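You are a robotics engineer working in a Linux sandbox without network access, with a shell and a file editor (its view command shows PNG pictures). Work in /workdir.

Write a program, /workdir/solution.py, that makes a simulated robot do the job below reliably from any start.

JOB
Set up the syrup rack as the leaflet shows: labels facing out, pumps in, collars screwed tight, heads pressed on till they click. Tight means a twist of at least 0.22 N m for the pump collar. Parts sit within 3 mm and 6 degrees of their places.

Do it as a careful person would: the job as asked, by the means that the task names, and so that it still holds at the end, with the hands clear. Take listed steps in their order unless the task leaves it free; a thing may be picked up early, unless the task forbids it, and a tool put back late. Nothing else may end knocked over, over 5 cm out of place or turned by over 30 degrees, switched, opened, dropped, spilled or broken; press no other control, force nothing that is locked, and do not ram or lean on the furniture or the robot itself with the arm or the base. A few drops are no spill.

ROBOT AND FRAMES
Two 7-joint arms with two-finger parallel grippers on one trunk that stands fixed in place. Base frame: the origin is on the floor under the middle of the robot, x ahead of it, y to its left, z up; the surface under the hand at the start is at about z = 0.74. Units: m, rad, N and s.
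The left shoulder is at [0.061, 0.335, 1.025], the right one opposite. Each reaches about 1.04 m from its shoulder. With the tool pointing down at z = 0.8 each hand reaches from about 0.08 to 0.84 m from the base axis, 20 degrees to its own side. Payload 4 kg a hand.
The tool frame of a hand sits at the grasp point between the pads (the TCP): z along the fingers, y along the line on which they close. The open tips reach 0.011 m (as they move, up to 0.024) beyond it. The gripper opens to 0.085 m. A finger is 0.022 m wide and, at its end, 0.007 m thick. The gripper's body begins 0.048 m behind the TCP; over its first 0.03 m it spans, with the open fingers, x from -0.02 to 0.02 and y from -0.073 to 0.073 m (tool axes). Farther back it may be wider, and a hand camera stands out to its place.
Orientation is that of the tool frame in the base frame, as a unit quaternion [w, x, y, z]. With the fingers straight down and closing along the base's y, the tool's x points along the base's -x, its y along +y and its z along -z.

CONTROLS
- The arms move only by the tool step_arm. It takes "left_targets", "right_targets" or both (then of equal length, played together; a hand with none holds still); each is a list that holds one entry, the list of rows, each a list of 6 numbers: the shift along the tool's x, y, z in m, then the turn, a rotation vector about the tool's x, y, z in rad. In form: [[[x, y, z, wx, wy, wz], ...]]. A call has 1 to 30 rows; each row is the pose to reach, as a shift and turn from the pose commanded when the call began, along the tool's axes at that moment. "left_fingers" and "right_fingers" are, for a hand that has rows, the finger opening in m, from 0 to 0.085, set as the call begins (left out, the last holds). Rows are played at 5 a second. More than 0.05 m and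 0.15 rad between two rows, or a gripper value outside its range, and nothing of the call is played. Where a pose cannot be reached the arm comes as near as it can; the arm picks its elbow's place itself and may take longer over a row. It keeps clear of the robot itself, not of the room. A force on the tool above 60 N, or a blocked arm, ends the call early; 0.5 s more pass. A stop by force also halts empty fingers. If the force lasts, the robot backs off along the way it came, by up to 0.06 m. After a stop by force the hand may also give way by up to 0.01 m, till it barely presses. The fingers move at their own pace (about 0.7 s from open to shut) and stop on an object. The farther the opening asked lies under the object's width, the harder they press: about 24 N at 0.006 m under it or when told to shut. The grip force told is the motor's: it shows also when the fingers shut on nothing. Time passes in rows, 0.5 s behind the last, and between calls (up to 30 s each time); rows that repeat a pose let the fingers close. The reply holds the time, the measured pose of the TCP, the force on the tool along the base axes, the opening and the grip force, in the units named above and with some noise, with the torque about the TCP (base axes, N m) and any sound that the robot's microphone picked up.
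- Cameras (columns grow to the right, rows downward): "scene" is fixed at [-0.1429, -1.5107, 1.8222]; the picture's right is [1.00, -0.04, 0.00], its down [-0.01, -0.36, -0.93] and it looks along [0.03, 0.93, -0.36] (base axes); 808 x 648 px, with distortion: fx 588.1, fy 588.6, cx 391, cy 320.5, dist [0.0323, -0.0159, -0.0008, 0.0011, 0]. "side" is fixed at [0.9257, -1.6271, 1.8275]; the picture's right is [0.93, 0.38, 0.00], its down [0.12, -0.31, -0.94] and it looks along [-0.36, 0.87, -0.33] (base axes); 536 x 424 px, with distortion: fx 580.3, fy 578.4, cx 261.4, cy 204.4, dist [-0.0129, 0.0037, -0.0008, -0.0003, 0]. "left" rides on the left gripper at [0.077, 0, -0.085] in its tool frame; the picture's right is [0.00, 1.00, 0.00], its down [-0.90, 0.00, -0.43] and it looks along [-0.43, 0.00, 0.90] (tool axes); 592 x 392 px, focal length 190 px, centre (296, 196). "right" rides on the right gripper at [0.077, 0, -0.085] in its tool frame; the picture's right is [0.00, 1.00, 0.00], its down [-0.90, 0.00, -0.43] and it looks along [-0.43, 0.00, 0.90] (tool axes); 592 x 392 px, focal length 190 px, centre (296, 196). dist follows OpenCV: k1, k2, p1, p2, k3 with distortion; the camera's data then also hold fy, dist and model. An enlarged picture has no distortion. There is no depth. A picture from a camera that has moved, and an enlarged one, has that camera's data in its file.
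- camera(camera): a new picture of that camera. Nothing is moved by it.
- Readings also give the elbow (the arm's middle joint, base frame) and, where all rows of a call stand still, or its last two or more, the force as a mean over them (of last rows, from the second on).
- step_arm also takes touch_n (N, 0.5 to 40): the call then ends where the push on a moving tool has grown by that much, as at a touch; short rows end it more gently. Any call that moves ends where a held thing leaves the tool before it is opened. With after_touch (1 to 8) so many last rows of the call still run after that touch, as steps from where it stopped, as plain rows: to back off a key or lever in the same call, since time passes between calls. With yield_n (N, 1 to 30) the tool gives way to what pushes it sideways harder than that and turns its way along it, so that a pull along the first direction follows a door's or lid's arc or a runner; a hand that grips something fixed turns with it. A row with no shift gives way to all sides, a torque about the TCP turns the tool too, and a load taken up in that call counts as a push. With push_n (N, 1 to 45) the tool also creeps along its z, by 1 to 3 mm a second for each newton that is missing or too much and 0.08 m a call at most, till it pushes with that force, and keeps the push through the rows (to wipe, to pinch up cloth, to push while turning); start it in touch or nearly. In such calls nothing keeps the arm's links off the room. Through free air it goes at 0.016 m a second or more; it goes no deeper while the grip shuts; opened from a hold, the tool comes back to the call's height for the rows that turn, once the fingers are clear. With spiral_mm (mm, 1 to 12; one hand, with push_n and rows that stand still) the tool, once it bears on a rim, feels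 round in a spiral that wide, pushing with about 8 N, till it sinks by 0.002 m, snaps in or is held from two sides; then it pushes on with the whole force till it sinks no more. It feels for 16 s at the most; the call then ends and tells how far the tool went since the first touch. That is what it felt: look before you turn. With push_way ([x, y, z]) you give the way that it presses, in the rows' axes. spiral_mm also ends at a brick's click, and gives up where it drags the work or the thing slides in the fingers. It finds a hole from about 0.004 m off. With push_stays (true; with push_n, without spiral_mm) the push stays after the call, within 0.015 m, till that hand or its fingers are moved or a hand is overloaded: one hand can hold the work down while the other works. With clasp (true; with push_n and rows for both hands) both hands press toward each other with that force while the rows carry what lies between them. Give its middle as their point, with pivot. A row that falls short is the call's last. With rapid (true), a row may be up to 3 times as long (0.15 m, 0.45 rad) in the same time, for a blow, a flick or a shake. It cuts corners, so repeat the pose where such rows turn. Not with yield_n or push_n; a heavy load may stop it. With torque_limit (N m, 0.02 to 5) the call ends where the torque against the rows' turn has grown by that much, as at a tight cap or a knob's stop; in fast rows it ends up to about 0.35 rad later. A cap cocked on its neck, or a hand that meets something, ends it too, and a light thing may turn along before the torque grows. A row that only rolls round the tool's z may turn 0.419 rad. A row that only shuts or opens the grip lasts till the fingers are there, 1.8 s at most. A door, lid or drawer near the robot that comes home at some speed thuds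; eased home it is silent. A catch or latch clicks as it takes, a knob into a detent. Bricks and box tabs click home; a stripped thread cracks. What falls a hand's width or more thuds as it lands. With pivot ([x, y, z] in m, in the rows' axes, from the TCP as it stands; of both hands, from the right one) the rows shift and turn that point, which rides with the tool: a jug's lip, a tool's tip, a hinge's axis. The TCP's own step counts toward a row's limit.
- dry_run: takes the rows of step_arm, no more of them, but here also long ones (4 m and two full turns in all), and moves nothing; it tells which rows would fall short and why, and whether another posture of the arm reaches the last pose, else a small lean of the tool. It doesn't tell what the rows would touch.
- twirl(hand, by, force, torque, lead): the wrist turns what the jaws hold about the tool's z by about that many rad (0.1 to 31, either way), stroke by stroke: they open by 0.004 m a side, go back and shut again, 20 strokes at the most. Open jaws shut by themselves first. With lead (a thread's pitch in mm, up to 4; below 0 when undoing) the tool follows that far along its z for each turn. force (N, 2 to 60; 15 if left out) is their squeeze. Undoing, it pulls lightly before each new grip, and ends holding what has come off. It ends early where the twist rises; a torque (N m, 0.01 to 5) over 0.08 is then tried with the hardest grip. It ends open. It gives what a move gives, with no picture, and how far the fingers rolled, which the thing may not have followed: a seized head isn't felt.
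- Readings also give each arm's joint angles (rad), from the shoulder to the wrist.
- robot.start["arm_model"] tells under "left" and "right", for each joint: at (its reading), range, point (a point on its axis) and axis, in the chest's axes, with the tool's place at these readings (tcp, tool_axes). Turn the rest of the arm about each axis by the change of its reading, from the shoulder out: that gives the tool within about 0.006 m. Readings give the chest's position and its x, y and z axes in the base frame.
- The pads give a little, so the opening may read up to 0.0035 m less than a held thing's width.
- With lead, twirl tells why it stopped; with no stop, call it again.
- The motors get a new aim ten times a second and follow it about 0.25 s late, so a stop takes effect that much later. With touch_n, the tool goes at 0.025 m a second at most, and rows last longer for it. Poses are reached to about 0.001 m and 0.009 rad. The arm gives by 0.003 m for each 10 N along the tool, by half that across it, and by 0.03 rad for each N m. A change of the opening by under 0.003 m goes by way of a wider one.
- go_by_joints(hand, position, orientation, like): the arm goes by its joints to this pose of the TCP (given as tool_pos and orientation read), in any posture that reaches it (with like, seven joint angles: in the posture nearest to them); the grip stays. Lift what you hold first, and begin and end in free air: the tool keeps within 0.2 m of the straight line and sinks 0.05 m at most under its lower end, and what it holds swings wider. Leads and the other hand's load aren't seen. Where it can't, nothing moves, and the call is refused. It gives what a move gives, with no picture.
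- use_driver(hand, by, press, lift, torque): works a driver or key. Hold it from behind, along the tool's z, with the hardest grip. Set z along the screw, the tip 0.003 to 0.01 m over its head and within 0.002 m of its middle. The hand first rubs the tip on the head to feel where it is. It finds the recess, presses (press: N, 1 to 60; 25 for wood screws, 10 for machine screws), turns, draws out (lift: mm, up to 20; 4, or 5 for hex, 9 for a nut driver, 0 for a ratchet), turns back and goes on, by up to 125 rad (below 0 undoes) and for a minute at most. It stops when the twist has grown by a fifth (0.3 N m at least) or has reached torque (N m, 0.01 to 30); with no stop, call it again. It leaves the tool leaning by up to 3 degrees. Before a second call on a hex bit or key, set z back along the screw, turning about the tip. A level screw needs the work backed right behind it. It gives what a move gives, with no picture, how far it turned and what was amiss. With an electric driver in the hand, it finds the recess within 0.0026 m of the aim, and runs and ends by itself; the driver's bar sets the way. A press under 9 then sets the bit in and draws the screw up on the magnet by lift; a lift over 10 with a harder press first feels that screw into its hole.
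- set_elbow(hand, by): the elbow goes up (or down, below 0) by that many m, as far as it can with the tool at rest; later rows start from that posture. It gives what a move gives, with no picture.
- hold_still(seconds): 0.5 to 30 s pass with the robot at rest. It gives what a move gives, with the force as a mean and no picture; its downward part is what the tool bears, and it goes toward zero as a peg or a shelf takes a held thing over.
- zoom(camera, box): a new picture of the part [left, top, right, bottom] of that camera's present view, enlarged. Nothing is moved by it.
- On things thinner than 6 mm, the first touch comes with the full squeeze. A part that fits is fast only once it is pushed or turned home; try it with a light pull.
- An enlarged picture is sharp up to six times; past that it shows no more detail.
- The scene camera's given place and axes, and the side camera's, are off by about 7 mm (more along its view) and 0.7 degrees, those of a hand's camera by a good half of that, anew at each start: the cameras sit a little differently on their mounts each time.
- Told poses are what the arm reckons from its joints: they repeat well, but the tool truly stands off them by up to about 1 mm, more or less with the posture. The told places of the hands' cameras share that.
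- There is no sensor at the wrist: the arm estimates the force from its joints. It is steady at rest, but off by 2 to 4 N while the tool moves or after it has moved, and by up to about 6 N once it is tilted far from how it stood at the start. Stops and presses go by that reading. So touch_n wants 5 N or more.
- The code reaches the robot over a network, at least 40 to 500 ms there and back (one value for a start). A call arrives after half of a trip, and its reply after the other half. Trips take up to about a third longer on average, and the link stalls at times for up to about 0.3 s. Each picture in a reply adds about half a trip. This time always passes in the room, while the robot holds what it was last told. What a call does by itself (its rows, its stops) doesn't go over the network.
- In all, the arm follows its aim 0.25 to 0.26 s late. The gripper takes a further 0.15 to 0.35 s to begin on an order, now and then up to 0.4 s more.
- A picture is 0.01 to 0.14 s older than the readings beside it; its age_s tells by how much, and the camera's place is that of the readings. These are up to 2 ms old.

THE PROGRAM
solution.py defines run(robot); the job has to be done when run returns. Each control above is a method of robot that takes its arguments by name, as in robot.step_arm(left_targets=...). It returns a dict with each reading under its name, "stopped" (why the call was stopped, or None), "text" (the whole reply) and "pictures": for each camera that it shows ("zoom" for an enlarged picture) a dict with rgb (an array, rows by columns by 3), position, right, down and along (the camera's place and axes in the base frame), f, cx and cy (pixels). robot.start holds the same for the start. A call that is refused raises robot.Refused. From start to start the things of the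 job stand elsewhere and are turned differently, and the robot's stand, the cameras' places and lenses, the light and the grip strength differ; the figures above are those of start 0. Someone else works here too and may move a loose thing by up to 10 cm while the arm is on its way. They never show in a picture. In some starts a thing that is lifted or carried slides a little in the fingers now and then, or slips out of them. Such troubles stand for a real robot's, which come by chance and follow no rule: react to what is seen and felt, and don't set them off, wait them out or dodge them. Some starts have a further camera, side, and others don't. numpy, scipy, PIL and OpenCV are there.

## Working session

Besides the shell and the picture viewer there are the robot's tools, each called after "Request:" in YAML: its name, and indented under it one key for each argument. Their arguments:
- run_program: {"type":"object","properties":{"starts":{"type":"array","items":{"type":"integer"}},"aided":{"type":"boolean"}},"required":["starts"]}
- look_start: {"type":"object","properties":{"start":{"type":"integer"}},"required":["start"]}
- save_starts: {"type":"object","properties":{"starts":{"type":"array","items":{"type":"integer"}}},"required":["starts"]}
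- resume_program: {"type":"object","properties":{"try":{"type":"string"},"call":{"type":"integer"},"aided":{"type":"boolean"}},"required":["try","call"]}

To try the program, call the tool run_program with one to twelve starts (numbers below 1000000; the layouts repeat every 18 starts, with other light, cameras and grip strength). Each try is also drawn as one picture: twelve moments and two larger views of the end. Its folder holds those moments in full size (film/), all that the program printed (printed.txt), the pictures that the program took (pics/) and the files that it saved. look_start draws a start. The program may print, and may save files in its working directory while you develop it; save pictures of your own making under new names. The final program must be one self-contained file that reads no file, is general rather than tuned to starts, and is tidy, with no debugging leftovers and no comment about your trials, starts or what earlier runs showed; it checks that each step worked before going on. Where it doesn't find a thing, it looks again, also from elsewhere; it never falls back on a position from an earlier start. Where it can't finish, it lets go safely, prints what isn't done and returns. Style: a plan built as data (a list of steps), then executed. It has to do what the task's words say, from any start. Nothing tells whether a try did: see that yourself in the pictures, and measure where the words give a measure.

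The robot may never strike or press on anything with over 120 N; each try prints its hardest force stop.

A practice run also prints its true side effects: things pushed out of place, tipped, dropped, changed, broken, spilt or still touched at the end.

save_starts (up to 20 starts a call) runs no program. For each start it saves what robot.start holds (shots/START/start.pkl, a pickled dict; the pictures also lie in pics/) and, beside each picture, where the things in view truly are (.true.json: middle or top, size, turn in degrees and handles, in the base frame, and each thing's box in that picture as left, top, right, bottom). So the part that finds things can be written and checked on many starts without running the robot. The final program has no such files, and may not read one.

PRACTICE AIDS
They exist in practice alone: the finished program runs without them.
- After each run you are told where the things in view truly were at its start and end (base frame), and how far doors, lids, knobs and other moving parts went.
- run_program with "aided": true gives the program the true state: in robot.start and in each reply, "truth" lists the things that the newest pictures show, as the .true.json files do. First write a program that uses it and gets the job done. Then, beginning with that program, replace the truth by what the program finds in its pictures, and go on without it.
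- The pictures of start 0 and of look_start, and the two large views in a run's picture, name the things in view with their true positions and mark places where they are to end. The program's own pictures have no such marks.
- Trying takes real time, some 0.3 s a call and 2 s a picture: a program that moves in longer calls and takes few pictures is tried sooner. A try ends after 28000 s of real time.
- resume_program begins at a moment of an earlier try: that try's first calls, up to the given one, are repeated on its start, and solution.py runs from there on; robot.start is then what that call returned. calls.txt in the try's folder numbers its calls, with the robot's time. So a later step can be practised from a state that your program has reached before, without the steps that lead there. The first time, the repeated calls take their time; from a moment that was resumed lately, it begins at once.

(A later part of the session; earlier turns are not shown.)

```bash
cd /workdir && cat src/30_shapes.py src/35_parts.py
```

```text
# ---------------------------------------------------------------------------- shapes

def ring(radius, height, sides=36):
    angles = np.arange(sides) * 2 * np.pi / sides
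    return np.c_[radius * np.cos(angles), radius * np.sin(angles), np.full(sides, height)]


def oblong(x, y, half_x, half_y, height):
    return np.array([[x + a * half_x, y + b * half_y, height] for a, b in ((1, 1), (-1, 1), (-1, -1), (1, -1))])


class Solid:
    """A convex piece of a thing, from its corners in mm."""

    def __init__(self, corners, turned=False, traced=True):
        self.corners, self.turned, self.traced = np.concatenate(corners) / 1000, turned, traced
        self.planes = np.unique(ConvexHull(self.corners).equations.round(6), axis=0)
        low, high = self.corners.min(0), self.corners.max(0)
        self.middle, self.half = (low + high) / 2, (high - low) / 2

    def distance(self, points):
        """Signed distance from the box or cylinder that holds the piece."""
        off = abs(points - self.middle)
        if self.turned:
            off = np.stack([np.hypot(off[..., 0], off[..., 1]), off[..., 2]], -1) - self.half[1:]
        else:
            off = off - self.half
        return length(off.clip(0)) + off.max(-1).clip(None, 0)

    def hides(self, points, eye, swell):
        near = points @ self.planes[:, :3].T + self.planes[:, 3] - swell
        far = self.planes[:, :3] @ eye + self.planes[:, 3] - swell
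        cross = near / np.where(near == far, 1e-12, near - far)
        enter = np.where(near >= far, cross, 0).max(1).clip(0)
        return enter < np.where(near < far, cross, 1).min(1).clip(None, 1)


def lathe(*profile, traced=True):
    return Solid([ring(radius, height) for radius, height in profile], True, traced)


def block(x, y, half_x, half_y, foot, top, traced=True):
    return Solid([oblong(x, y, half_x, half_y, foot), oblong(x, y, half_x, half_y, top)], traced=traced)


def rounded_square(half, radius, height):
    arc = ring(radius, 0, 16)
    return np.concatenate([corner + arc[(arc[:, :2] * corner[:2] > -1e-6).all(1)]
                           for corner in oblong(0, 0, half - radius, half - radius, height)])


def pipe(radius, *ends):
    way = unit(np.subtract(ends[1], ends[0]))
    section = ring(radius, 0, 12) @ np.stack([np.cross([0, 1, 0], way), [0, 1, 0], way])
    return Solid([section + end for end in ends])


class Shape:
    """A thing's solids, and the loops (mm) that show on its upper faces. Its front looks along -x."""

    def __init__(self, solids, loops=(), spacing=0.002):
        self.solids, self.loops, self.spacing = solids, [np.asarray(loop) / 1000 for loop in loops], spacing
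        self.corners = np.concatenate([solid.corners for solid in solids])
        self.middle = (self.corners.min(0) + self.corners.max(0)) / 2
        self.radius = length(self.corners - self.middle).max()


def finger_tip(gap):
    """How far beyond the TCP the fingers end at that opening."""
    return np.sqrt(0.0572 ** 2 - (gap / 2 - 0.005) ** 2) - 0.0325


def gripper_balls(gap):
    """The hand as balls (x, y, z, radius) in its tool frame."""
    half, tip, shut = gap / 2, finger_tip(gap), 1 - gap / OPEN
    knuckle = (0.062 - 0.006 * shut ** 2, -0.090 + 0.024 * shut)
    rods = [((-0.0072, 0, 0.0072), (half + 0.0038, tip - 0.0038), (half + 0.0038, tip - 0.034), 0.0038, 6),
            ((0,), (half + 0.0075, tip - 0.017), (half + 0.0075, tip - 0.038), 0.007, 4),
            ((0,), (half + 0.016, tip - 0.049), (half + 0.016, tip - 0.049), 0.009, 1),
            ((-0.011, 0.011), (half + 0.008, tip - 0.046), (0.0132, -0.0805), 0.008, 6),
            ((-0.006, 0.006), (half + 0.0245, tip - 0.052), knuckle, 0.0075, 5)]
    finger = np.array([[x, y, z, radius] for xs, a, b, radius, count in rods for x in xs
                       for y, z in np.linspace(a, b, count)])
    palm = [[0, y, -0.068, 0.02] for y in (-0.015, 0.015)] + [[0, 0, -0.105, 0.04]]
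    wrist = [[0, 0, z, 0.048] for z in np.linspace(-0.14, -WRIST_TO_TCP, 5)]
    camera = [[0.082, 0, -0.096, 0.024], [0.06, 0, -0.12, 0.016]] + [[0.06, y, -0.153, 0.026] for y in (-0.027, 0.027)]
    return np.concatenate([finger, finger * [1, -1, 1, 1], palm, wrist, camera])


def balls_in_view(gap):
    balls = gripper_balls(gap)
    return balls[(balls[:, 0] < 0.03) & (balls[:, 2] > -0.11)]


def behind_hand(view, points, swell=0.0015):
    balls = balls_in_view(view.gap)
    centres, sights = apply(view.tool, balls[:, :3]) - view.eye, points - view.eye
    along = unit(sights) @ centres.T
    nearest = np.clip(along, 0, length(sights)[:, None])
    return (length(centres) ** 2 - nearest * (2 * along - nearest) < (balls[:, 3] + swell) ** 2).any(1)


def behind(shape, frame, eye, points, swell):
    back = inverse(frame)
    points, eye = apply(back, points), apply(back, eye)
    sights = unit(points - eye)
    near = length(np.cross(sights, shape.middle - eye)) < shape.radius + abs(swell)
    hidden = np.zeros(len(points), bool)
    if near.any():
        hidden[near] = np.any([solid.hides(points[near], eye, swell) for solid in shape.solids], 0)
    return hidden


def in_sight(view, points, screens=()):
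    seen = view.shows(view.project(points), 2) & ~behind_hand(view, points)
    for thing in screens:
        seen[seen] = ~behind(thing.shape, thing.frame, view.eye, points[seen], 0.0015)
    return seen


def trace(loops, spacing):
    """Evenly spaced points along closed loops, and the loops' directions there."""
    points, ways = [], []
    for loop in loops:
        sides = np.roll(loop, -1, 0) - loop
        ends = np.cumsum(length(sides))
        count = max(6, int(ends[-1] / spacing))
        marks = (np.arange(count) + 0.5) * ends[-1] / count
        at = np.searchsorted(ends, marks)
        ways.append(unit(sides[at]))
        points.append(loop[at] + sides[at] - ways[-1] * (ends[at] - marks)[:, None])
    return np.concatenate(points), np.concatenate(ways)


def outline(shape, frame, view, screens=()):
    """Points (thing's frame) on the edges that a view shows of a thing, and the edges' normals in the picture."""
    loops = [loop for loop in shape.loops if apply(inverse(frame), view.eye)[2] > loop[0, 2]]
    for solid in shape.solids:
        if solid.traced:
            flat = view.project(apply(frame, solid.corners)).astype(np.float32)
            loops.append(solid.corners[cv2.convexHull(flat, returnPoints=False)[:, 0]])
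    spacing = max(shape.spacing, 1.5 * length(apply(frame, shape.middle) - view.eye) / view.focal)
    points, ways = trace(loops, spacing)
    placed = apply(frame, points)
    seen = in_sight(view, placed, screens) & ~behind(shape, frame, view.eye, placed, -0.0002)
    along = view.project(apply(frame, points[seen] + 1e-4 * ways[seen])) - view.project(placed[seen])
    return points[seen], unit(along) @ np.array([[0, 1], [-1, 0]])


def edge_strength(view, pixels, normals, offsets):
    """How sharply the colour changes along each normal, from 0 to 1; edges that run another way count little."""
    lines = pixels[:, None] + normals[:, None] * offsets[:, None]
    across, down = (sample(slope, lines, cv2.INTER_CUBIC) for slope in view.slopes)
    nx, ny = normals[:, :1, None], normals[:, 1:, None]
    change = (length(across * nx + down * ny) - length(across * ny - down * nx)).clip(0) * view.shows(lines)
    return change / (change + 0.06)


def fit(shape, guess, views, spread, basis=None, screens=(), reach=0.004):
    """Lays a thing's outline on the edges in the views.

    The pose may shift along and turn about the axes of the basis by about the spread; edges are
    looked for as far as the reach. Returns the pose and the share of its outline that lies on edges.
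    """
    basis = pose(guess[:3, 3]) if basis is None else basis
    spread, state = np.maximum(spread, 1e-6), np.zeros(6)
    inner, match = inverse(basis) @ guess, 0.0

    def placed(change):
        return basis @ mounted(change) @ inner

    for searching, share in ((True, 1.0), (False, 0.2), (False, 0.1)):
        frame, strengths, jacobians, grains = placed(state), [], [], []
        nudged = np.stack([placed(state + 1e-5 * e) for e in np.eye(6)])
        sizes = [length(apply(frame, shape.middle) - view.eye) / view.focal for view in views]
        span = max(reach * share, 2.5 * min(sizes))
        offsets = np.linspace(-span, span, int(np.clip(4 * span / min(sizes), 11, 91)))
        for view, size in zip(views, sizes):
            points, normals = outline(shape, frame, view, screens)
            if len(points):
                pixels = view.project(apply(frame, points))
                strengths.append(edge_strength(view, pixels, normals, offsets / size))
                jacobians.append(((view.project(apply(nudged, points)) - pixels) * normals).sum(-1).T * size / 1e-5)
                grains.append(np.full(len(points), 0.0002 + 0.5 * size))
        if sum(map(len, grains)) < 10:
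            return guess, 0.0
        strength, jacobian, grain = np.concatenate(strengths), np.concatenate(jacobians), np.concatenate(grains)
        if searching:
            state += best_shift(strength, offsets, jacobian, spread)
        else:
            misses, height = peaks(strength, offsets, np.exp(-0.5 * (offsets / span) ** 2))
            step = robust_step(jacobian, misses, height * (height > 0.2), state, spread, grain)
            state += step
            match = np.mean(np.clip(4 * height - 0.8, 0, 1) * (abs(misses - jacobian @ step) < 2 * grain))
    return placed(state), float(match)


POCKET_YS = 0.090 * np.array([1.5, 0.5, -0.5, -1.5])
SLOT_X, RACK_TOP, POCKET_FLOOR, SLOT_FLOOR = -0.0603, 0.032, 0.006, 0.022
NECK_TOP, STEM_TOP, STAND_TOP, TAG_FOOT = 0.1325, 0.0442, 0.1284, 0.004
STAND_HOLES = oblong(0, 0, 0.035, 0.030, STAND_TOP)
HOLDER_YS = 0.078 * np.array([1.5, 0.5, -0.5, -1.5])

RACK = Shape([block(-18, 0, 58.6, 180, 0, 30, traced=False)],
             [oblong(-18, 0, 58.6, 180, 32)]
             + [oblong(x, y, half_x, half_y, z) for y in POCKET_YS * 1000 for x, half_x, half_y, z in (
                 (0, 27.35, 27.35, 32), (0, 25.75, 25.75, 30.2), (-60.3, 4.9, 24, 32), (-60.3, 3.35, 22.4, 30.2))],
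             spacing=0.006)
STAND = Shape([block(0, 0, 57, 51, 0, 128.2, traced=False)],
              [oblong(0, 0, 57, 51, 128.4)]
              + [hole + loop for hole in STAND_HOLES * 1000 for loop in (ring(13.4, 1), ring(6, 43))], spacing=0.004)
HOLDER = Shape([block(0, 0, 14.5, 150, 0, 11.8, traced=False)],
               [oblong(0, 0, 14.5, 150, 12)] + [oblong(0, y, 3, 22, 42) for y in HOLDER_YS * 1000], spacing=0.004)
BOTTLE = Shape([Solid([rounded_square(23.5, 4.5, 0), rounded_square(24.5, 5.5, 2), rounded_square(24.5, 5.5, 98),
                       rounded_square(22.9, 3.9, 101.9), rounded_square(19.6, 0.6, 103.5)]),
                lathe((22, 103.5), (19.3, 108), (13.5, 112.5), traced=False),
                lathe((13.5, 112.5), (14, 118), (14, 129), (13.4, 132.5))],
               [ring(10.36, 131.8), ring(13.4, 132.5)], spacing=0.003)
STEM = Shape([lathe((13.4, 0), (13.4, 2)), lathe((6.05, 2), (6.05, 42.7), (4.55, 44.2)),
              lathe((9, 0), (9, -35), (2.5, -46)), lathe((2.5, -46), (2.5, -120.5))], spacing=0.0015)
COLLAR = Shape([lathe((18.6, 0), (18.6, 16.6), (17.2, 18))], [ring(6.68, 18), ring(17.2, 18)], spacing=0.0015)
HEAD = Shape([lathe((15, 12), (15, 22), (13.2, 24)), lathe((11, 0), (11, 12)),
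              pipe(3.5, (-14, 0, 16.5), (-36.8, 0, 15)), pipe(3.4, (-36.8, 0, 15), (-40, 0, 9.5))],
             [ring(13.2, 24)], spacing=0.0015)
TAG = Shape([block(0, 0, 3, 22, 0, 38)], [oblong(0, 0, 3, 22, 38)], spacing=0.0015)

# Room left for the leaflet and the wall behind the rack, and for whatever lies past the stem stand.
LEAFLET = Shape([block(5, -15, 8, 222, -5, 305)])
LEAFLET_ON_RACK = pose([0.057, 0, 0.002], turn([0, np.radians(30), 0]))
BACKDROP = Shape([block(325, 0, 50, 1500, 0, 1500), block(190, -15, 85, 222, 0, 90), block(230, -15, 45, 222, 0, 200)])
NEIGHBOURS = Shape([block(15, -385, 125, 300, 0, 112), block(235, -505, 115, 300, 0, 300),
                    block(0, -615, 190, 300, 0, 230), block(-150, -460, 40, 300, 0, 25)])


@dataclass(frozen=True, eq=False)
class Kind:
    """How a kind of part looks, is gripped and goes in. Heights are in the part's own frame."""
    name: str
    shape: Shape
    colour: str
    width: float            # between the pads
    grip_height: float      # where the pads meet its axis
    grip_floor: float       # the fingers stay above this
    lift: float             # straight up by this much, it is clear of what it stood in
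    depth: float            # it goes this far into or onto its seat before it bears
    standoff: float         # held back by this much, it leaves its seat in view
    period: float           # its outline repeats after this turn; 0 if it is round
    leans: tuple            # of the hand, in degrees, the best first

    @property
    def round(self):
        return self.period == 0


KINDS = {kind.name: kind for kind in (
    Kind("bottle", BOTTLE, "flavour", width=0.028, grip_height=0.126, grip_floor=0.1145, lift=0.040, depth=0.026,
         standoff=0.0, period=np.pi / 2, leans=(30, 36, 24, 42, 18, 48, 55, 10, 0)),
    Kind("stem", STEM, "white", width=0.012, grip_height=0.031, grip_floor=0.008, lift=0.133, depth=0.1205,
         standoff=0.045, period=0, leans=(42, 36, 48, 30, 55, 62, 70)),
    Kind("collar", COLLAR, "brass", width=0.0375, grip_height=0.013, grip_floor=0.0025, lift=0.030, depth=0.0507,
         standoff=0.035, period=0, leans=(32, 27, 38, 22, 44, 16, 50, 8, 0)),
    Kind("head", HEAD, "black", width=0.030, grip_height=0.017, grip_floor=0.003, lift=0.030, depth=0.005,
         standoff=0.032, period=2 * np.pi, leans=(30, 24, 36, 42, 18, 48, 13, 7, 0)),
    Kind("tag", TAG, "flavour", width=0.044, grip_height=0.031, grip_floor=0.018, lift=0.030, depth=0.010,
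         standoff=0.02, period=np.pi, leans=(48, 53, 43, 58)))}


@dataclass(eq=False)
class Thing:
    """Something on the table, and its pose as last measured."""
    shape: Shape
    frame: np.ndarray
    kind: Kind = None
    flavour: str = None
    label_votes: np.ndarray = None      # of a bottle, for each side from its front on

    @property
    def position(self):
        return self.frame[:3, 3]

    @property
    def middle(self):
        return apply(self.frame, self.shape.middle)
```

```bash
cd /workdir && cat src/40_find.py src/50_plan.py
```

```text
# ---------------------------------------------------------------------------- finding things

CELL, TABLE_GREY = 0.002, 140
TABLE_GRID = np.stack(np.meshgrid(np.arange(0.16, 1.1, CELL), np.arange(-0.75, 0.8, CELL), [TABLE_Z],
                                  indexing="ij"), -1)[:, :, 0].astype(np.float32)
HUES = {"caramel": (20, 10), "banana": (45, 13), "cherry": (355, 14), "mint": (138, 30)}
LABEL = np.stack(np.meshgrid([-0.0245], np.linspace(-0.016, 0.016, 33), np.linspace(0.048, 0.077, 30)), -1)[:, 0]


def tone(rgb):
    """Hue in degrees, saturation and brightness of colours."""
    rgb = np.asarray(rgb, np.float32)
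    return np.moveaxis(cv2.cvtColor(rgb.reshape(-1, 1, 3), cv2.COLOR_RGB2HSV).reshape(rgb.shape), -1, 0)


def grey_gains(view):
    """The gains that give the table the same neutral grey in every camera."""
    points = TABLE_GRID[150:330:4, 250:550:4].reshape(-1, 3).astype(float)
    colours = sample(view.rgb, view.project(points[in_sight(view, points)])) + 1
    greys = colours.mean(1, keepdims=True)
    return TABLE_GREY / (np.median(colours / greys, 0) * np.median(greys))


def silhouette(view, things, swell=0):
    mask = np.zeros(view.rgb.shape[:2], np.uint8)
    for thing in things:
        for solid in thing.shape.solids:
            corners = view.project(apply(thing.frame, solid.corners)).clip(-9000, 9000)
            cv2.fillConvexPoly(mask, cv2.convexHull(corners.round().astype(np.int32)), 1)
    return cv2.dilate(mask, None, iterations=swell) > 0


def hand_silhouette(view):
    mask, balls = np.zeros(view.rgb.shape[:2], np.uint8), balls_in_view(view.gap)
    directions = unit(np.concatenate([ring(1, height, 8) for height in (-2.4, -0.4, 0.4, 2.4)]))
    for ball in balls:
        corners = view.project(apply(view.tool, ball[:3] + directions * (ball[3] + 0.0035)))
        cv2.fillConvexPoly(mask, cv2.convexHull(corners.round().astype(np.int32)), 1)
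    return mask > 0


def likely_places(view, shape, least, screens, yaws=(0.0,)):
    """Upright poses at which a shape's level loops lie best on the picture's edges, the best first."""
    picture = np.log(view.rgb + 25)
    usable = np.pad(~(hand_silhouette(view) | silhouette(view, screens))[1:-1, 1:-1], 1).astype(np.float32)
    scores, total = np.zeros((len(yaws),) + TABLE_GRID.shape[:2], np.float32), 0
    half = int(shape.radius / CELL) + 2
    for height in {round(loop[0, 2], 2) for loop in shape.loops}:
        loops = [loop for loop in shape.loops if round(loop[0, 2], 2) == height]
        pixels = view.project(TABLE_GRID + np.float32(UP * loops[0][0, 2]))
        gx, gy = np.gradient(sample(picture, pixels, cv2.INTER_CUBIC), axis=(0, 1))
        weight = sample(usable, pixels) / ((gx * gx + gy * gy).sum(-1) + 0.006)
        edges = [weight * (gx * gx - gy * gy).sum(-1), weight * (2 * gx * gy).sum(-1)]
        points, ways = trace(loops, CELL / 2)
        rarity = np.mean((ways @ ways.T) ** 2, 1) ** -0.5
        total += rarity.sum()
        for score, yaw in zip(scores, yaws):
            cells = tuple((half + points @ turn(UP * yaw).T / CELL).round().astype(int).T[:2])
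            angle = 2 * (np.arctan2(ways[:, 0], -ways[:, 1]) + yaw)
            for edge, part in zip(edges, (np.cos(angle), np.sin(angle))):
                kernel = np.zeros((2 * half + 1,) * 2, np.float32)
                np.add.at(kernel, cells, part * rarity)
                score += cv2.filter2D(edge, -1, kernel, borderType=cv2.BORDER_CONSTANT)
    best = scores.max(0) / total
    tops = np.argwhere((best == cv2.dilate(best, np.ones((15, 15)))) & (best > least))
    tops = tops[np.argsort(-best[tuple(tops.T)])[:12]]
    return [upright(*TABLE_GRID[i, j, :2], TABLE_Z, yaws[scores[:, i, j].argmax()]) for i, j in tops]


def colours_of(view, shape, frame, screens=()):
    """Hue, saturation and brightness of the pixels that show a thing."""
    mask = silhouette(view, [Thing(shape, frame)]) & ~hand_silhouette(view) & ~silhouette(view, screens)
    return tone(view.rgb[mask] if mask.any() else np.zeros((1, 3)))


def measure_standing(view, kind, position, screens=()):
    """The best fit of an upright part near that position, at any turn."""
    spread = np.array([0.002, 0.002, 0, 0, 0, 0 if kind.round else 0.12])
    yaws = [0.0] if kind.round else np.arange(0, kind.period - 0.01, np.radians(15))
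    frame, _ = max((fit(kind.shape, upright(*position, yaw), [view], spread, screens=screens, reach=0.006)
                    for yaw in yaws), key=lambda found: found[1])
    return fit(kind.shape, frame, [view], spread * 0.5, screens=screens)


def flavour_of(hue, saturation):
    """The flavour whose colour most of the pixels have, or None."""
    shares = {name: np.mean((abs(wrap(hue - wanted, 360)) < width) & (saturation > 0.33))
              for name, (wanted, width) in HUES.items()}
    best = max(shares, key=shares.get)
    return best if shares[best] > 0.22 else None


def recognise(view, kind, frame, screens):
    """The part at that pose, if the colours there fit its kind."""
    hue, saturation, brightness = colours_of(view, kind.shape, frame, screens)
    flavour = flavour_of(hue, saturation)
    fits = {"flavour": flavour is not None,
            "brass": flavour == "banana",
            "black": np.median(saturation) < 0.3 and np.percentile(brightness, 15) < 85,
            "white": np.median(saturation) < 0.3 and np.percentile(brightness, 80) > 110}[kind.colour]
    return Thing(kind.shape, frame, kind, flavour if kind.colour == "flavour" else None) if fits else None


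def label_slant(frame, eye):
    """How steeply an eye looks onto a bottle's front."""
    return np.arcsin(-unit(apply(inverse(frame), eye) - LABEL.mean((0, 1)))[..., 0])


def shows_label(view, frame, screens):
    """Whether the front of a bottle at that pose bears the label; None where the view cannot tell."""
    points = apply(frame, LABEL.reshape(-1, 3))
    if label_slant(frame, view.eye) < np.radians(12) or not in_sight(view, points[::7], screens).all():
        return None
    _, saturation, brightness = tone(sample(view.rgb, view.project(points).reshape(*LABEL.shape[:2], 2)))
    logs = np.log(brightness + 10)
    lettering = np.std(cv2.GaussianBlur(logs, (0, 0), 1) - cv2.GaussianBlur(logs, (0, 0), 5))
    if np.median(saturation) > 0.45 or lettering < 0.02:
        return False
    return True if np.median(saturation) < 0.32 and np.median(brightness) > 75 and lettering > 0.038 else None


def looks_bare(view, spot, radius):
    points = spot + np.concatenate([ring(radius * share, 0, 24) for share in (0.15, 0.45, 0.75, 1.0)])
    if not in_sight(view, points).all():
        return False
    _, saturation, brightness = tone(sample(view.rgb, view.project(points)))
    return saturation.max() < 0.25 and brightness.min() > 0.62 * brightness.max()


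# ---------------------------------------------------------------------------- planning

REACH, TOO_NEAR, HOVER, ABOVE_SEAT = 0.718, 0.29, 0.035, 0.008
HEADINGS = np.radians(np.arange(-180, 180, 10))


def clearance(tools, balls, things, enough=0.03):
    """For each tool pose, the least room (up to enough) between the balls and the things or the table."""
    tools = np.asarray(tools)
    centres = apply(tools.reshape(-1, 4, 4), balls[:, :3])
    radii = np.broadcast_to(balls[:, 3], centres.shape[:2])
    room = np.minimum(centres[..., 2] - TABLE_Z - radii + np.where(radii < 0.005, enough, 0), enough)
    flat, radii, least = centres.reshape(-1, 3), radii.ravel(), room.reshape(-1)
    low = np.flatnonzero(flat[:, 2] - radii < TABLE_Z + 0.24)
    for thing in things:
        corners = apply(thing.frame, thing.shape.corners)
        near = low if corners[:, 2].max() < TABLE_Z + 0.21 else np.arange(len(flat))
        for axis in range(3):
            value, swell = flat[near, axis], radii[near] + enough
            near = near[(value > corners[:, axis].min() - swell) & (value < corners[:, axis].max() + swell)]
        if len(near):
            local = apply(inverse(thing.frame), flat[near])
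            gaps = np.min([solid.distance(local) for solid in thing.shape.solids], 0) - radii[near]
            least[near] = np.minimum(least[near], gaps)
    return room.min(1).reshape(tools.shape[:-2])


def part_balls(shape, frame=np.eye(4)):
    """A part as balls that fill its solids."""
    balls = []
    for solid in shape.solids:
        radius = max(solid.half.min(), 0.005)
        spans = [np.linspace(-1, 1, int(np.ceil(1.5 * (half - radius) / radius)) + 1) * (half - radius)
                 if half > 1.1 * radius else [0.0] for half in solid.half]
        grid = np.stack(np.meshgrid(*spans), -1).reshape(-1, 3)
        if solid.turned:
            grid[:, :2] *= np.minimum(1, max(solid.half[0] - radius, 0) / (length(grid[:, :2]) + 1e-9))[:, None]
        balls.append(np.c_[apply(frame, grid + solid.middle), np.full(len(grid), radius * (1 if solid.turned else 1.3))])
    return np.concatenate(balls)


def strain(arm, tools):
    """How awkward tool poses are for the arm with its elbow up; infinite where it cannot reach."""
    wrist = arm.wrist(tools)
    span = length(wrist)
    bend = np.arccos(np.clip((span ** 2 + FOREARM ** 2 - UPPER_ARM ** 2) / (2 * span * FOREARM), -1, 1))
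    slope = (np.arcsin(wrist[..., 2] / span) - bend)[..., None]
    out = unit(wrist * [1, 1, 0])
    forearm, under = out * np.cos(slope) + UP * np.sin(slope), out * np.sin(slope) - UP * np.cos(slope)
    fingers, camera = tools[..., :3, 2], tools[..., :3, 0]
    ahead, down = (fingers * forearm).sum(-1), (fingers * under).sum(-1)
    twist = np.arccos(np.clip((unit((camera + fingers) * [1, 1, 0]) * out).sum(-1), -1, 1))
    cost = (np.clip(span - 0.69, 0, None) / 0.03) ** 2 + 3 * np.clip(0.2 - down, 0, None) + 0.3 * twist ** 2
    possible = (span < REACH) & (span > TOO_NEAR) & (ahead > np.cos(1.88)) & (twist < 2.85)
    return np.where(possible & (wrist[..., 0] > 0.15), cost, np.inf)


def posture_cost(joints):
    return 0.5 * joints[..., 2] ** 2 + 0.15 * joints[..., 4] ** 2 + np.clip(0.2 - joints[..., 5], 0, 0.5)


def within_reach(arm, tool):
    """The pose drawn in toward the shoulder as far as it must be."""
    wrist = arm.wrist(tool)
    level = np.sqrt(max(REACH ** 2 - wrist[2] ** 2, 0.01))
    return shifted(tool, -unit(wrist * [1, 1, 0]) * max(length(wrist[:2]) - level, 0))


def route(arm, start, goal, balls, things):
    """Stops of the lowest way from start to goal that keeps clear of the things; None if there is none."""
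    ends = clearance([start, goal], balls, things)
    low = min(start[2, 3], goal[2, 3])
    for height in np.r_[low, np.arange(low + 0.03, TABLE_Z + 0.42, 0.03)]:
        lifted = [within_reach(arm, shifted(end, UP * (height - end[2, 3]))) for end in (start, goal)
                  if height > end[2, 3] + 0.005]
        way = arm.path([start, *lifted, goal], 0.4)
        away = np.stack([length(way[:, :3, 3] - end[:3, 3]) for end in (start, goal)], 1)
        needed = np.minimum((ends - 0.003 + 0.15 * np.clip(away - 0.06, 0, None)).min(1), 0.018)
        rising = np.any([length(way[:, :2, 3] - end[:2, 3]) < 0.002 for end in (start, goal)], 0)
        needed[rising] = np.minimum(needed[rising], min(0.005, ends.min() - 0.001))
        if (clearance(way, balls, things) >= needed).all():
            return [*lifted, goal]
    return None


def rehearse(arm, ways, things, joints=None):
    """Cost of each way (a list of stops) as the arm would go it; infinite where it would stick or brush a thing."""
    paths = [arm.path(way) for way in ways]
    count = max(map(len, paths))
    padded = np.stack([np.concatenate([path, np.repeat(path[-1:], count - len(path), 0)]) for path in paths])
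    track, kept = arm.follow(arm.joints if joints is None else joints, padded)
    places = arm.chain(track[:, ::2].reshape(-1, 7))[1]
    links = pose(np.stack([places[:, 3], (places[:, 3] + places[:, 4]) / 2, places[:, 4]], 1))
    room = clearance(links, np.array([[0, 0, 0, 0.052]]), things).reshape(len(ways), -1).min(1)
    swing = abs(np.diff(track, axis=1, prepend=track[:, :1])).max(2)
    cost = 0.02 * np.array([len(path) for path in paths]) + np.clip(swing - 0.22, 0, None).sum(1)
    return np.where(kept & (room > 0.01), cost + posture_cost(track[:, -1]), np.inf)


def grasp(kind, heading, lean):
    """Tool poses in a part's frame that hold it between the ends of the pads."""
    axes = leaning(heading, lean)
    depth = np.minimum((kind.grip_height - kind.grip_floor - 0.011 * np.sin(lean)) / np.cos(lean), 0.011)
    return pose(UP * kind.grip_height - axes[..., 2] * (finger_tip(kind.width) - depth)[..., None], axes)


def opening(kind):
    return kind.width + 0.014


@cache
def grasps(kind):
    """All the ways to hold a kind of part, by lean and heading, and what each costs."""
    heading, lean = np.meshgrid(HEADINGS, np.radians(kind.leans))
    holds, cost = grasp(kind, heading, lean), ((lean - lean[0]) / np.radians(14)) ** 2
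    if kind.shape is TAG:
        cost[:, HEADINGS != 0] = np.inf
    if kind.shape is HEAD:
        place = upright(0, 0, TABLE_Z + 0.1)
        spout = Thing(Shape(HEAD.solids[2:]), place)
        room = clearance(place @ holds, gripper_balls(kind.width), [spout], 0.008)
        cost += np.where(room > 0.0015, 1.5 * (1 - room / 0.008) ** 2, np.inf)
    return holds, cost


def access(arm, kind, frames, holds, things, rise):
    """Cost of the hand holding a part at the frames in those ways and rising from there; infinite where it cannot."""
    tools = frames @ holds
    cost = np.maximum(strain(arm, tools), strain(arm, shifted(tools, UP * rise)))
    usable = np.isfinite(cost)
    if usable.any():
        balls = gripper_balls(opening(kind))
        room = np.min([clearance(shifted(tools[usable], UP * up), balls, things, 0.014) for up in (0, HOVER)], 0)
        cost[usable] += np.where(room > 0.001, 6 * (1 - room / 0.014) ** 2, np.inf)
    return cost


def sweep(costs):
    """First and last index of the widest easy run of headings, for the strokes that turn a collar."""
    easy = costs < costs.min() + 1.8
    runs = [(first, last) for first in np.flatnonzero(easy) for last in range(first, min(first + 14, len(costs)))
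            if easy[first:last + 1].all()]
    return max(runs, key=lambda run: run[1] - run[0] - 0.3 * costs[run[0]:run[1] + 1].max(), default=(0, 0))


@dataclass
class Leg:
    """One carry of a part by one hand: to its seat, or to a spot where it can be taken anew."""
    cost: float
    arm: Arm
    part: Thing
    hold: np.ndarray
    target: np.ndarray
    final: bool


def taking_costs(arm, part, things):
    holds, cost = grasps(part.kind)
    return cost + access(arm, part.kind, part.frame, holds, things, max(part.kind.lift, HOVER))


def seating_costs(arm, kind, seat, things):
    cost = access(arm, kind, seat, grasps(kind)[0], things, max(kind.depth + ABOVE_SEAT, HOVER))
    if kind.shape is COLLAR:
        for row in cost:
            first, last = sweep(row)
            row[:first] = row[last + 1:] = np.inf
            row += 40 / (last - first) - 0.03 * (np.arange(len(row)) - last) if last > first + 2 else np.inf
    return cost


def best_leg(legs, things):
    """The cheapest of the legs once the arms' joints are taken into account; None if none can be gone."""
    for arm in {leg.arm for leg in legs}:
        own, ways = [leg for leg in legs if leg.arm is arm], []
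        for leg in own:
            take, put = leg.part.frame @ leg.hold, leg.target @ leg.hold
            height = max(take[2, 3], put[2, 3]) + max(leg.part.kind.lift, 0.06)
            over_take, over_put = (within_reach(arm, shifted(end, UP * (height - end[2, 3]))) for end in (take, put))
            ways.append([arm.aim, over_take, take, over_take, over_put, put])
        for leg, cost in zip(own, rehearse(arm, ways, things)):
            leg.cost += cost
    return min((leg for leg in legs if np.isfinite(leg.cost)), key=lambda leg: leg.cost, default=None)


def cheapest(costs, count=16):
    order = np.argsort(costs, axis=None)[:np.isfinite(costs).sum()]
    picks = order[np.unique(np.geomspace(1, min(len(order), 150), count).round().astype(int)) - 1] if len(order) else order
    return zip(*np.unravel_index(picks, costs.shape))


def direct_leg(arms, part, seat, things):
    """The best way to bring a part to its seat in one carry."""
    legs, holds = [], grasps(part.kind)[0]
    turns = HEADINGS[None] - HEADINGS[:, None]
    for arm in arms:
        costs = (taking_costs(arm, part, things)[:, :, None] + seating_costs(arm, part.kind, seat, things)[:, None]
                 + (0.3 * abs(turns) if part.kind.round else np.where(turns == 0, 0, np.inf)))
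        legs += [Leg(costs[lean, take, put], arm, part, holds[lean, take], seat @ upright(0, 0, 0, turns[take, put]), True)
                 for lean, take, put in cheapest(costs)]
    return best_leg(legs, things)


def staging_leg(arms, part, seats, spots, things):
    """The best way to set a part down at one of the spots, turned so that it can go on to any of the seats."""
    if not len(spots):
        return None
    holds, base = grasps(part.kind)
    first, onward = {}, []
    for arm in arms:
        rest = access(arm, part.kind, pose(spots)[:, None, None], holds, things, part.kind.lift)
        rest = np.stack([np.roll(rest, -k, -1) for k in range(len(HEADINGS))], 1)
        first[arm] = rest + taking_costs(arm, part, things)
        onward.append([(rest + base + seating_costs(arm, part.kind, seat, things)).min((2, 3)) for seat in seats])
    onward = np.minimum(np.min(onward, (0, 1)), 40)
    legs = []
    for arm, costs in first.items():
        costs = costs + onward[:, :, None, None]
        ways = costs.reshape(-1, *base.shape)
        for lean, take in cheapest(ways.min(0)):
            spot, k = np.unravel_index(ways[:, lean, take].argmin(), onward.shape)
            target = upright(*spots[spot], k * 2 * np.pi / len(HEADINGS))
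            legs.append(Leg(costs[spot, k, lean, take], arm, part, holds[lean, take], target, False))
    return best_leg(legs, things)


def vantages(arm, point, things):
    """Free tool poses from which the arm's camera sees a point from aside, and what each costs."""
    bearing = np.arctan2(*(point - arm.shoulder)[1::-1])
    side, away, heading, lean = (grid.ravel() for grid in np.meshgrid(
        np.radians(np.arange(0, 360, 20)), [0.12, 0.17, 0.23], bearing + np.radians([-50, -25, 0, 25, 50]),
        np.radians([5, 25, 45, 60])))
    axes = leaning(heading, lean)
    eyes = np.c_[point[0] + away * np.cos(side), point[1] + away * np.sin(side), np.full(len(side), TABLE_Z + 0.31)]
    tools = pose(eyes - axes @ CAMERA[:3, 3], axes)
    x, y, z = apply(inverse(tools @ CAMERA), point).T
    cost = strain(arm, tools) + 3 * length(tools[:, :3, 3] - arm.aim[:3, 3]) + length(axes[:, :, 0] - arm.aim[:3, 0])
    usable = (abs(x) < 1.1 * z) & (y > -0.7 * z) & (y < 0.05 * z) & np.isfinite(cost)
    usable[usable] = clearance(tools[usable], gripper_balls(OPEN), things) > 0.018
    return tools[usable], cost[usable]
```

```bash
cd /workdir && cat src/60_scene.py src/70_hands.py
```

```text
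# ---------------------------------------------------------------------------- the table

FIXTURES = {"rack": (RACK, 0.6), "stand": (STAND, 0.33), "holder": (HOLDER, 0.4)}
ON_TABLE = np.array([0.003, 0.003, 0, 0, 0, 0.04])
PART_COUNT = 4


class Scene:
    """What is known about the things on the table."""

    def __init__(self):
        self.fixtures, self.zones, self.parts = {}, [], []
        self.seated = {}            # part for each kind and pocket
        self.overviews, self.ground = [], []
        self.last_seen = None       # place of the part that went missing last

    def screens(self, *without):
        return [thing for thing in [*self.fixtures.values(), *self.parts] if thing not in without]

    def obstacles(self, *without):
        return self.screens(*without) + self.zones

    def loose(self, kind, flavour=None):
        return [part for part in self.parts if part.kind is kind and part not in self.seated.values()
                and (flavour is None or part.flavour == flavour)]

    def lacks(self, kind):
        return sum(part.kind is kind for part in self.parts) < PART_COUNT

    def forget(self, part):
        self.parts = [other for other in self.parts if other is not part]
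        self.seated = {key: other for key, other in self.seated.items() if other is not part}

    def take_in(self, arm):
        """Adds what the arm's camera shows of the things not yet known."""
        view = arm.look()
        self.overviews = [view, *self.overviews[:5]]
        for name in FIXTURES:
            if name not in self.fixtures and (name == "rack" or "rack" in self.fixtures):
                self.find_fixture(arm, view, name)
        if "rack" in self.fixtures:
            for name in ("bottle", "collar", "head") if "stand" in self.fixtures else ("bottle",):
                self.find_standing(arm, view, KINDS[name])
        for bottle in self.loose(KINDS["bottle"]):
            if not label_known(bottle) and in_sight(view, bottle.middle[None])[0]:
                self.read_label(arm, bottle)

    def find_fixture(self, arm, view, name):
        shape, least = FIXTURES[name]
        for guess in likely_places(view, shape, least, self.screens(), np.radians(np.arange(-12, 13, 3)))[:3]:
            close = arm.look(apply(guess, shape.loops[0].mean(0)), 0.8 * shape.radius)
            frame, match = fit(shape, guess, [close], ON_TABLE * 0.7, screens=self.screens(), reach=0.006)
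            whole = in_sight(close, apply(frame, trace(shape.loops, 0.01)[0]), self.screens()).mean() > 0.8
            if whole and match > 0.5 + 0.3 * least and self.furnish(name, frame, close):
                self.fixtures[name] = Thing(shape, frame)
                self.ground += list(apply(frame, shape.corners))
                return

    def furnish(self, name, frame, view):
        """Adds what stands in or by a fixture; tells whether the view bears the fixture out."""
        if name == "rack":
            self.fixtures["leaflet"] = Thing(LEAFLET, frame @ LEAFLET_ON_RACK)
            self.zones.append(Thing(BACKDROP, frame))
        elif name == "stand":
            self.parts += [Thing(STEM, frame @ pose(hole), KINDS["stem"]) for hole in STAND_HOLES]
            self.zones.append(Thing(NEIGHBOURS, frame))
        else:
            tags = [recognise(view, KINDS["tag"], frame @ upright(0, y, TAG_FOOT), self.screens()) for y in HOLDER_YS]
            if {tag and tag.flavour for tag in tags} != set(HUES):
                return False
            self.parts += tags
        return True

    def find_standing(self, arm, view, kind):
        for guess in likely_places(view, kind.shape, 0.45, self.screens()) if self.lacks(kind) else []:
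            free = clearance(guess, np.array([[0, 0, 0.012, 0.001]]), self.obstacles()) > 0.005
            if not (self.lacks(kind) and free and recognise(view, kind, guess, self.screens())):
                continue
            close = arm.look(apply(guess, kind.shape.middle), kind.shape.radius + 0.015)
            frame, match = measure_standing(close, kind, guess[:3, 3], self.screens())
            part = recognise(close, kind, frame, self.screens())
            if part and match > 0.62:
                self.add(part)

    def add(self, part):
        if part.flavour:
            for stale in self.loose(part.kind, part.flavour):
                self.forget(stale)
        if part.shape is BOTTLE:
            part.label_votes = np.zeros(4)
        self.parts.append(part)
        self.ground.append(part.position)

    def read_label(self, arm, bottle):
        """Looks at a bottle's sides and turns its frame so that the likeliest label side is its front."""
        view, screens = arm.look(bottle.middle, 0.085), self.screens(bottle)
        frame, match = fit(BOTTLE, bottle.frame, [view], ON_TABLE, screens=screens, reach=0.008)
        if match < 0.5:
            return False
        sides = [frame @ upright(0, 0, 0, k * np.pi / 2) for k in range(4)]
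        bottle.label_votes += [{True: 1, None: 0, False: -1}[shows_label(view, side, screens)] for side in sides]
        front = bottle.label_votes.argmax()
        bottle.frame, bottle.label_votes = sides[front], np.roll(bottle.label_votes, -front)
        return True

    def sides_in_doubt(self, bottle, eye):
        """How many of the sides that may bear the label an eye would see well, up to as many as are needed."""
        doubtful = np.flatnonzero(bottle.label_votes == bottle.label_votes.max())
        count = 0.0
        for side in (bottle.frame @ upright(0, 0, 0, k * np.pi / 2) for k in doubtful):
            slant, corners = label_slant(side, eye), apply(side, LABEL[::29, ::16].reshape(-1, 3))
            if slant > 0.26 and not any(behind(thing.shape, thing.frame, eye, corners, 0.004).any()
                                        for thing in self.screens(bottle)):
                count += min(slant / 0.4, 1)
        return min(count, max(len(doubtful) - 1, 1))

    def bare_spots(self, part):
        """Places between the known things where the pictures show bare table, the roomiest first."""
        spots = TABLE_GRID[::10, ::10].reshape(-1, 3).astype(float)
        spots = spots[Delaunay(np.array(self.ground)[:, :2]).find_simplex(spots[:, :2]) >= 0]
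        room = clearance(pose(spots), np.array([[0, 0, 0.004, 0.001]]), self.obstacles(part), 0.09)
        radius = length(part.shape.corners[:, :2]).max() + 0.008
        chosen = []
        for spot in spots[np.argsort(-room)[:(room > radius).sum()]]:
            if all(length(spot - other) > 0.05 for other in chosen) and (
                    length(spot - part.position) < 0.02 or any(looks_bare(view, spot, radius) for view in self.overviews)):
                chosen.append(spot)
        return np.array(chosen[:24])


def label_known(bottle):
    votes = bottle.label_votes
    return votes[0] >= 0 and votes[0] > votes[1:].max()


# ---------------------------------------------------------------------------- moving, looking, carrying

LOOKOUT_Z = TABLE_Z + 0.34
LOOKOUTS = [(-0.04, 0.36), (-0.33, 0.26), (-0.33, -0.14), (0.03, -0.29), (-0.2, -0.3), (-0.14, 0.04), (0.08, 0.3),
            (-0.2, 0.46), (-0.42, 0.06), (0.1, -0.26)]      # from the rack


@dataclass
class Load:
    """A part in the fingers: its pose in the tool frame, and where it was taken from."""
    arm: Arm
    part: Thing
    held: np.ndarray
    origin: np.ndarray


def unless_stopped(stop):
    if stop:
        raise Setback(stop)


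class Handler:
    """Moves the hands clear of the things, looks for parts, takes them and sets them down."""

    def __init__(self, robot):
        self.rig, self.scene, self.load = Rig(robot), Scene(), None
        self.lookouts = cycle(LOOKOUTS)

    def obstacles(self):
        return self.scene.obstacles(self.load and self.load.part)

    def way_to(self, arm, goal, gap):
        balls = gripper_balls(min(max(arm.gap, gap or 0), OPEN))
        if self.load and self.load.arm is arm:
            balls = np.r_[balls, part_balls(self.load.part.shape, self.load.held)]
        stops = route(arm, arm.aim, goal, balls, self.obstacles())
        return stops if stops and np.isfinite(rehearse(arm, [[arm.aim, *stops]], self.obstacles())[0]) else None

    def move(self, arm, goal, gap=None):
        stops = self.way_to(arm, goal, gap)
        if stops is None:
            self.untangle(arm)
            stops = self.way_to(arm, goal, gap)
        if stops is None:
            raise Setback(f"no free way for the {arm.name} hand")
        stop = arm.go(*stops, speed=0.8 if self.load else 1.0, rest=1, fingers=gap)
        self.check_load()
        unless_stopped(stop)

    def travel(self, arm, goal, gap=None):
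        self.park(self.rig.other(arm))
        self.move(arm, goal, gap)

    def park(self, arm):
        if length(arm.aim[:3, 3] - arm.home[:3, 3]) > 0.03:
            self.move(arm, arm.home)

    def untangle(self, arm):
        """Lifts the hand and takes it home by the joints, which brings the elbow back up."""
        if arm.aim[2, 3] < LOOKOUT_Z - 0.01:
            arm.go(*(within_reach(arm, shifted(arm.aim, UP * up))
                     for up in np.linspace(0, LOOKOUT_Z - arm.aim[2, 3], 4)[1:]))
        arm.go_by_joints(arm.home)

    def get_bearings(self):
        """Brings both cameras over the table, calibrates them and surveys the things."""
        for arm in sorted(self.rig.arms, key=lambda arm: arm.side * arm.aim[1, 3]):
            goal = pose([0.58, 0.2 * arm.side, LOOKOUT_Z], leaning(0.0, 0.49))
            if not arm.go_by_joints(goal):
                arm.go_by_joints(arm.home)
                arm.go(goal, rest=1)
        for arm in self.rig.arms:
            picture = arm.picture()
            arm.mount = calibrate_mount([self.rig.robot.start["pictures"][arm.name], picture])[0]
            arm.gains = grey_gains(View(picture, arm.mount, arm.gap))
        for arm in reversed(self.rig.arms):
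            self.scene.take_in(arm)
        self.search(lambda: not any(map(self.scene.lacks, KINDS.values())))

    def look_down_on(self, place):
        arm = self.rig.arms[int(place[1] < 0)]
        bearing = np.arctan2(*(place - arm.shoulder[:2])[::-1])
        tools = pose([*place, LOOKOUT_Z], leaning(0.7 * bearing, np.radians([28, 36, 45, 55])))
        tool = tools[np.argmin(np.minimum(strain(arm, tools), [40, 30, 20, 10]) + [0, 0.5, 1, 1.5])]
        self.travel(arm, within_reach(arm, tool), OPEN)
        return arm

    def search(self, found, near=None):
        """Looks from one place after another until what is wanted has been found."""
        for count in range(len(LOOKOUTS) + 1):
            if found():
                return True
            rack = self.scene.fixtures.get("rack")
            middle = rack.position[:2] if rack else TABLE_GRID.mean((0, 1))[:2]
            place = near[:2] - [0.09, 0] if count == 0 and near is not None else middle + next(self.lookouts)
            with suppress(Setback):
                self.scene.take_in(self.look_down_on(np.maximum(place, [0.32, -1])))
        return bool(found())

    def find_label(self, bottle):
        """Goes round a bottle until it is known which side bears the label."""
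        tried = []
        while not label_known(bottle) and len(tried) < 6:
            options = []
            for arm in self.rig.arms:
                for tool, cost in zip(*vantages(arm, bottle.middle, self.obstacles())):
                    eye = apply(tool, CAMERA[:3, 3])
                    if all(length(eye - other) > 0.05 for other in tried):
                        options.append((cost - 4 * self.scene.sides_in_doubt(bottle, eye), arm, tool, eye))
            if not options:
                break
            _, arm, tool, eye = min(options, key=lambda option: option[0])
            tried.append(eye)
            self.travel(arm, tool)
            if not self.scene.read_label(arm, bottle):
                self.lose(bottle)
        if not label_known(bottle):
            self.lose(bottle)

    def lose(self, part, why="is not where it was seen"):
        self.scene.forget(part)
        self.scene.last_seen = part.position
        raise Setback(f"the {part.kind.name} {why}")

    def remeasure(self, arm, thing, point, span, spread=ON_TABLE):
        """Measures a thing anew with this arm's camera; tells whether it is there."""
        view, screens = arm.look(point, span), self.scene.screens(thing)
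        if thing.kind and thing.kind.round:
            spread = spread * [1, 1, 1, 1, 1, 0]
        frame, match = fit(thing.shape, thing.frame, [view], spread, pose(point), screens, 0.008)
        if match < 0.8:
            frame, match = fit(thing.shape, frame, [view], spread * 0.6, pose(point), screens)
        if match > 0.5:
            thing.frame = frame
        return match > 0.5

    def check_load(self):
        load = self.load
        if load:
            load.part.frame = load.arm.tool @ load.held
            if load.arm.gap < load.part.kind.width * 0.6:
                self.load = None
                self.lose(load.part, "slipped out of the fingers")

    def measure_load(self):
        """Measures how the part sits in the fingers."""
        arm, kind = self.load.arm, self.load.part.kind
        grip = apply(arm.tool @ self.load.held, UP * kind.grip_height)
        view = arm.look(grip, 0.045)
        basis, guess = pose(grip, view.tool[:3, :3]), view.tool @ self.load.held
        spread = np.array([0.002, 0.001, 0.002, 0.012, 0.006 if kind.shape is TAG else 0.02, 0.012])
        frame, match = fit(kind.shape, guess, [view], spread, basis)
        if match < 0.8 and kind.shape is not TAG:
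            slid, _ = fit(kind.shape, guess, [view], spread * 2.5, basis, reach=0.012)
            frame, match = max((frame, match + 0.05), fit(kind.shape, slid, [view], spread, basis), key=lambda f: f[1])
        if match > 0.45:
            self.load.held, self.load.part.frame = inverse(view.tool) @ frame, frame
        return match > 0.45

    def take(self, leg):
        arm, part, kind = leg.arm, leg.part, leg.part.kind
        planned = part.frame @ leg.hold
        self.travel(arm, shifted(planned, UP * HOVER), opening(kind))
        if not self.remeasure(arm, part, apply(part.frame, UP * kind.grip_height), 0.055):
            self.lose(part)
        goal = part.frame @ leg.hold
        unless_stopped(arm.go(arm.exact(shifted(goal, UP * 0.026)), arm.exact(goal), speed=0.3, touch_n=12))
        arm.set_fingers(0.0)
        if abs(arm.gap - kind.width) > 0.004:
            self.lose(part, "was not gripped")
        self.load = Load(arm, part, inverse(arm.tool) @ part.frame, part.frame)
        stop = arm.go(shifted(arm.aim, UP * kind.lift), speed=0.4, rest=1)
        self.check_load()
        unless_stopped(stop)
        self.measure_load()

    def lower(self, goal):
        """Lowers the load until it bears; tells whether it got as far down as the tool pose given."""
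        arm = self.load.arm
        for _ in range(2):
            arm.go(shifted(arm.aim, UP * (goal[2, 3] - 0.005 - arm.tool[2, 3])), speed=0.15, touch_n=8)
            self.check_load()
            if arm.tool[2, 3] < goal[2, 3] + 0.003:
                return True
        return False

    def let_go(self, arm, gap, rise=HOVER):
        self.load = None
        arm.set_fingers(gap)
        arm.go(within_reach(arm, shifted(arm.aim, UP * rise)), speed=0.6, rest=1)

    def set_down(self, target):
        arm, part = self.load.arm, self.load.part
        self.travel(arm, shifted(target @ inverse(self.load.held), UP * part.kind.lift))
        self.measure_load()
        goal = target @ inverse(self.load.held)
        arm.settle(shifted(goal, UP * (part.kind.lift - 0.005)))
        if not self.lower(goal):
            arm.go(shifted(goal, UP * part.kind.lift), speed=0.4)
            raise Setback(f"something is under the {part.kind.name}")
        part.frame = target
        self.let_go(arm, opening(part.kind))

    def recover(self):
        """Frees the hands after a setback: a part that is still held goes back to where it was taken from."""
        for _ in range(3):
            with suppress(Setback):
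                self.check_load()
                if self.load:
                    self.set_down(self.load.origin)
        if self.load:
            arm = self.load.arm
            arm.go(shifted(arm.aim, UP * (TABLE_Z - arm.aim[2, 3])), speed=0.3, touch_n=8)
            self.scene.forget(self.load.part)
        for arm in self.rig.arms:
            if self.load and self.load.arm is arm or clearance(arm.tool, gripper_balls(arm.gap), self.obstacles()) < 0.01:
                self.let_go(arm, arm.gap + 0.008 if arm.reading("grasp_force") > 5 else None)
```

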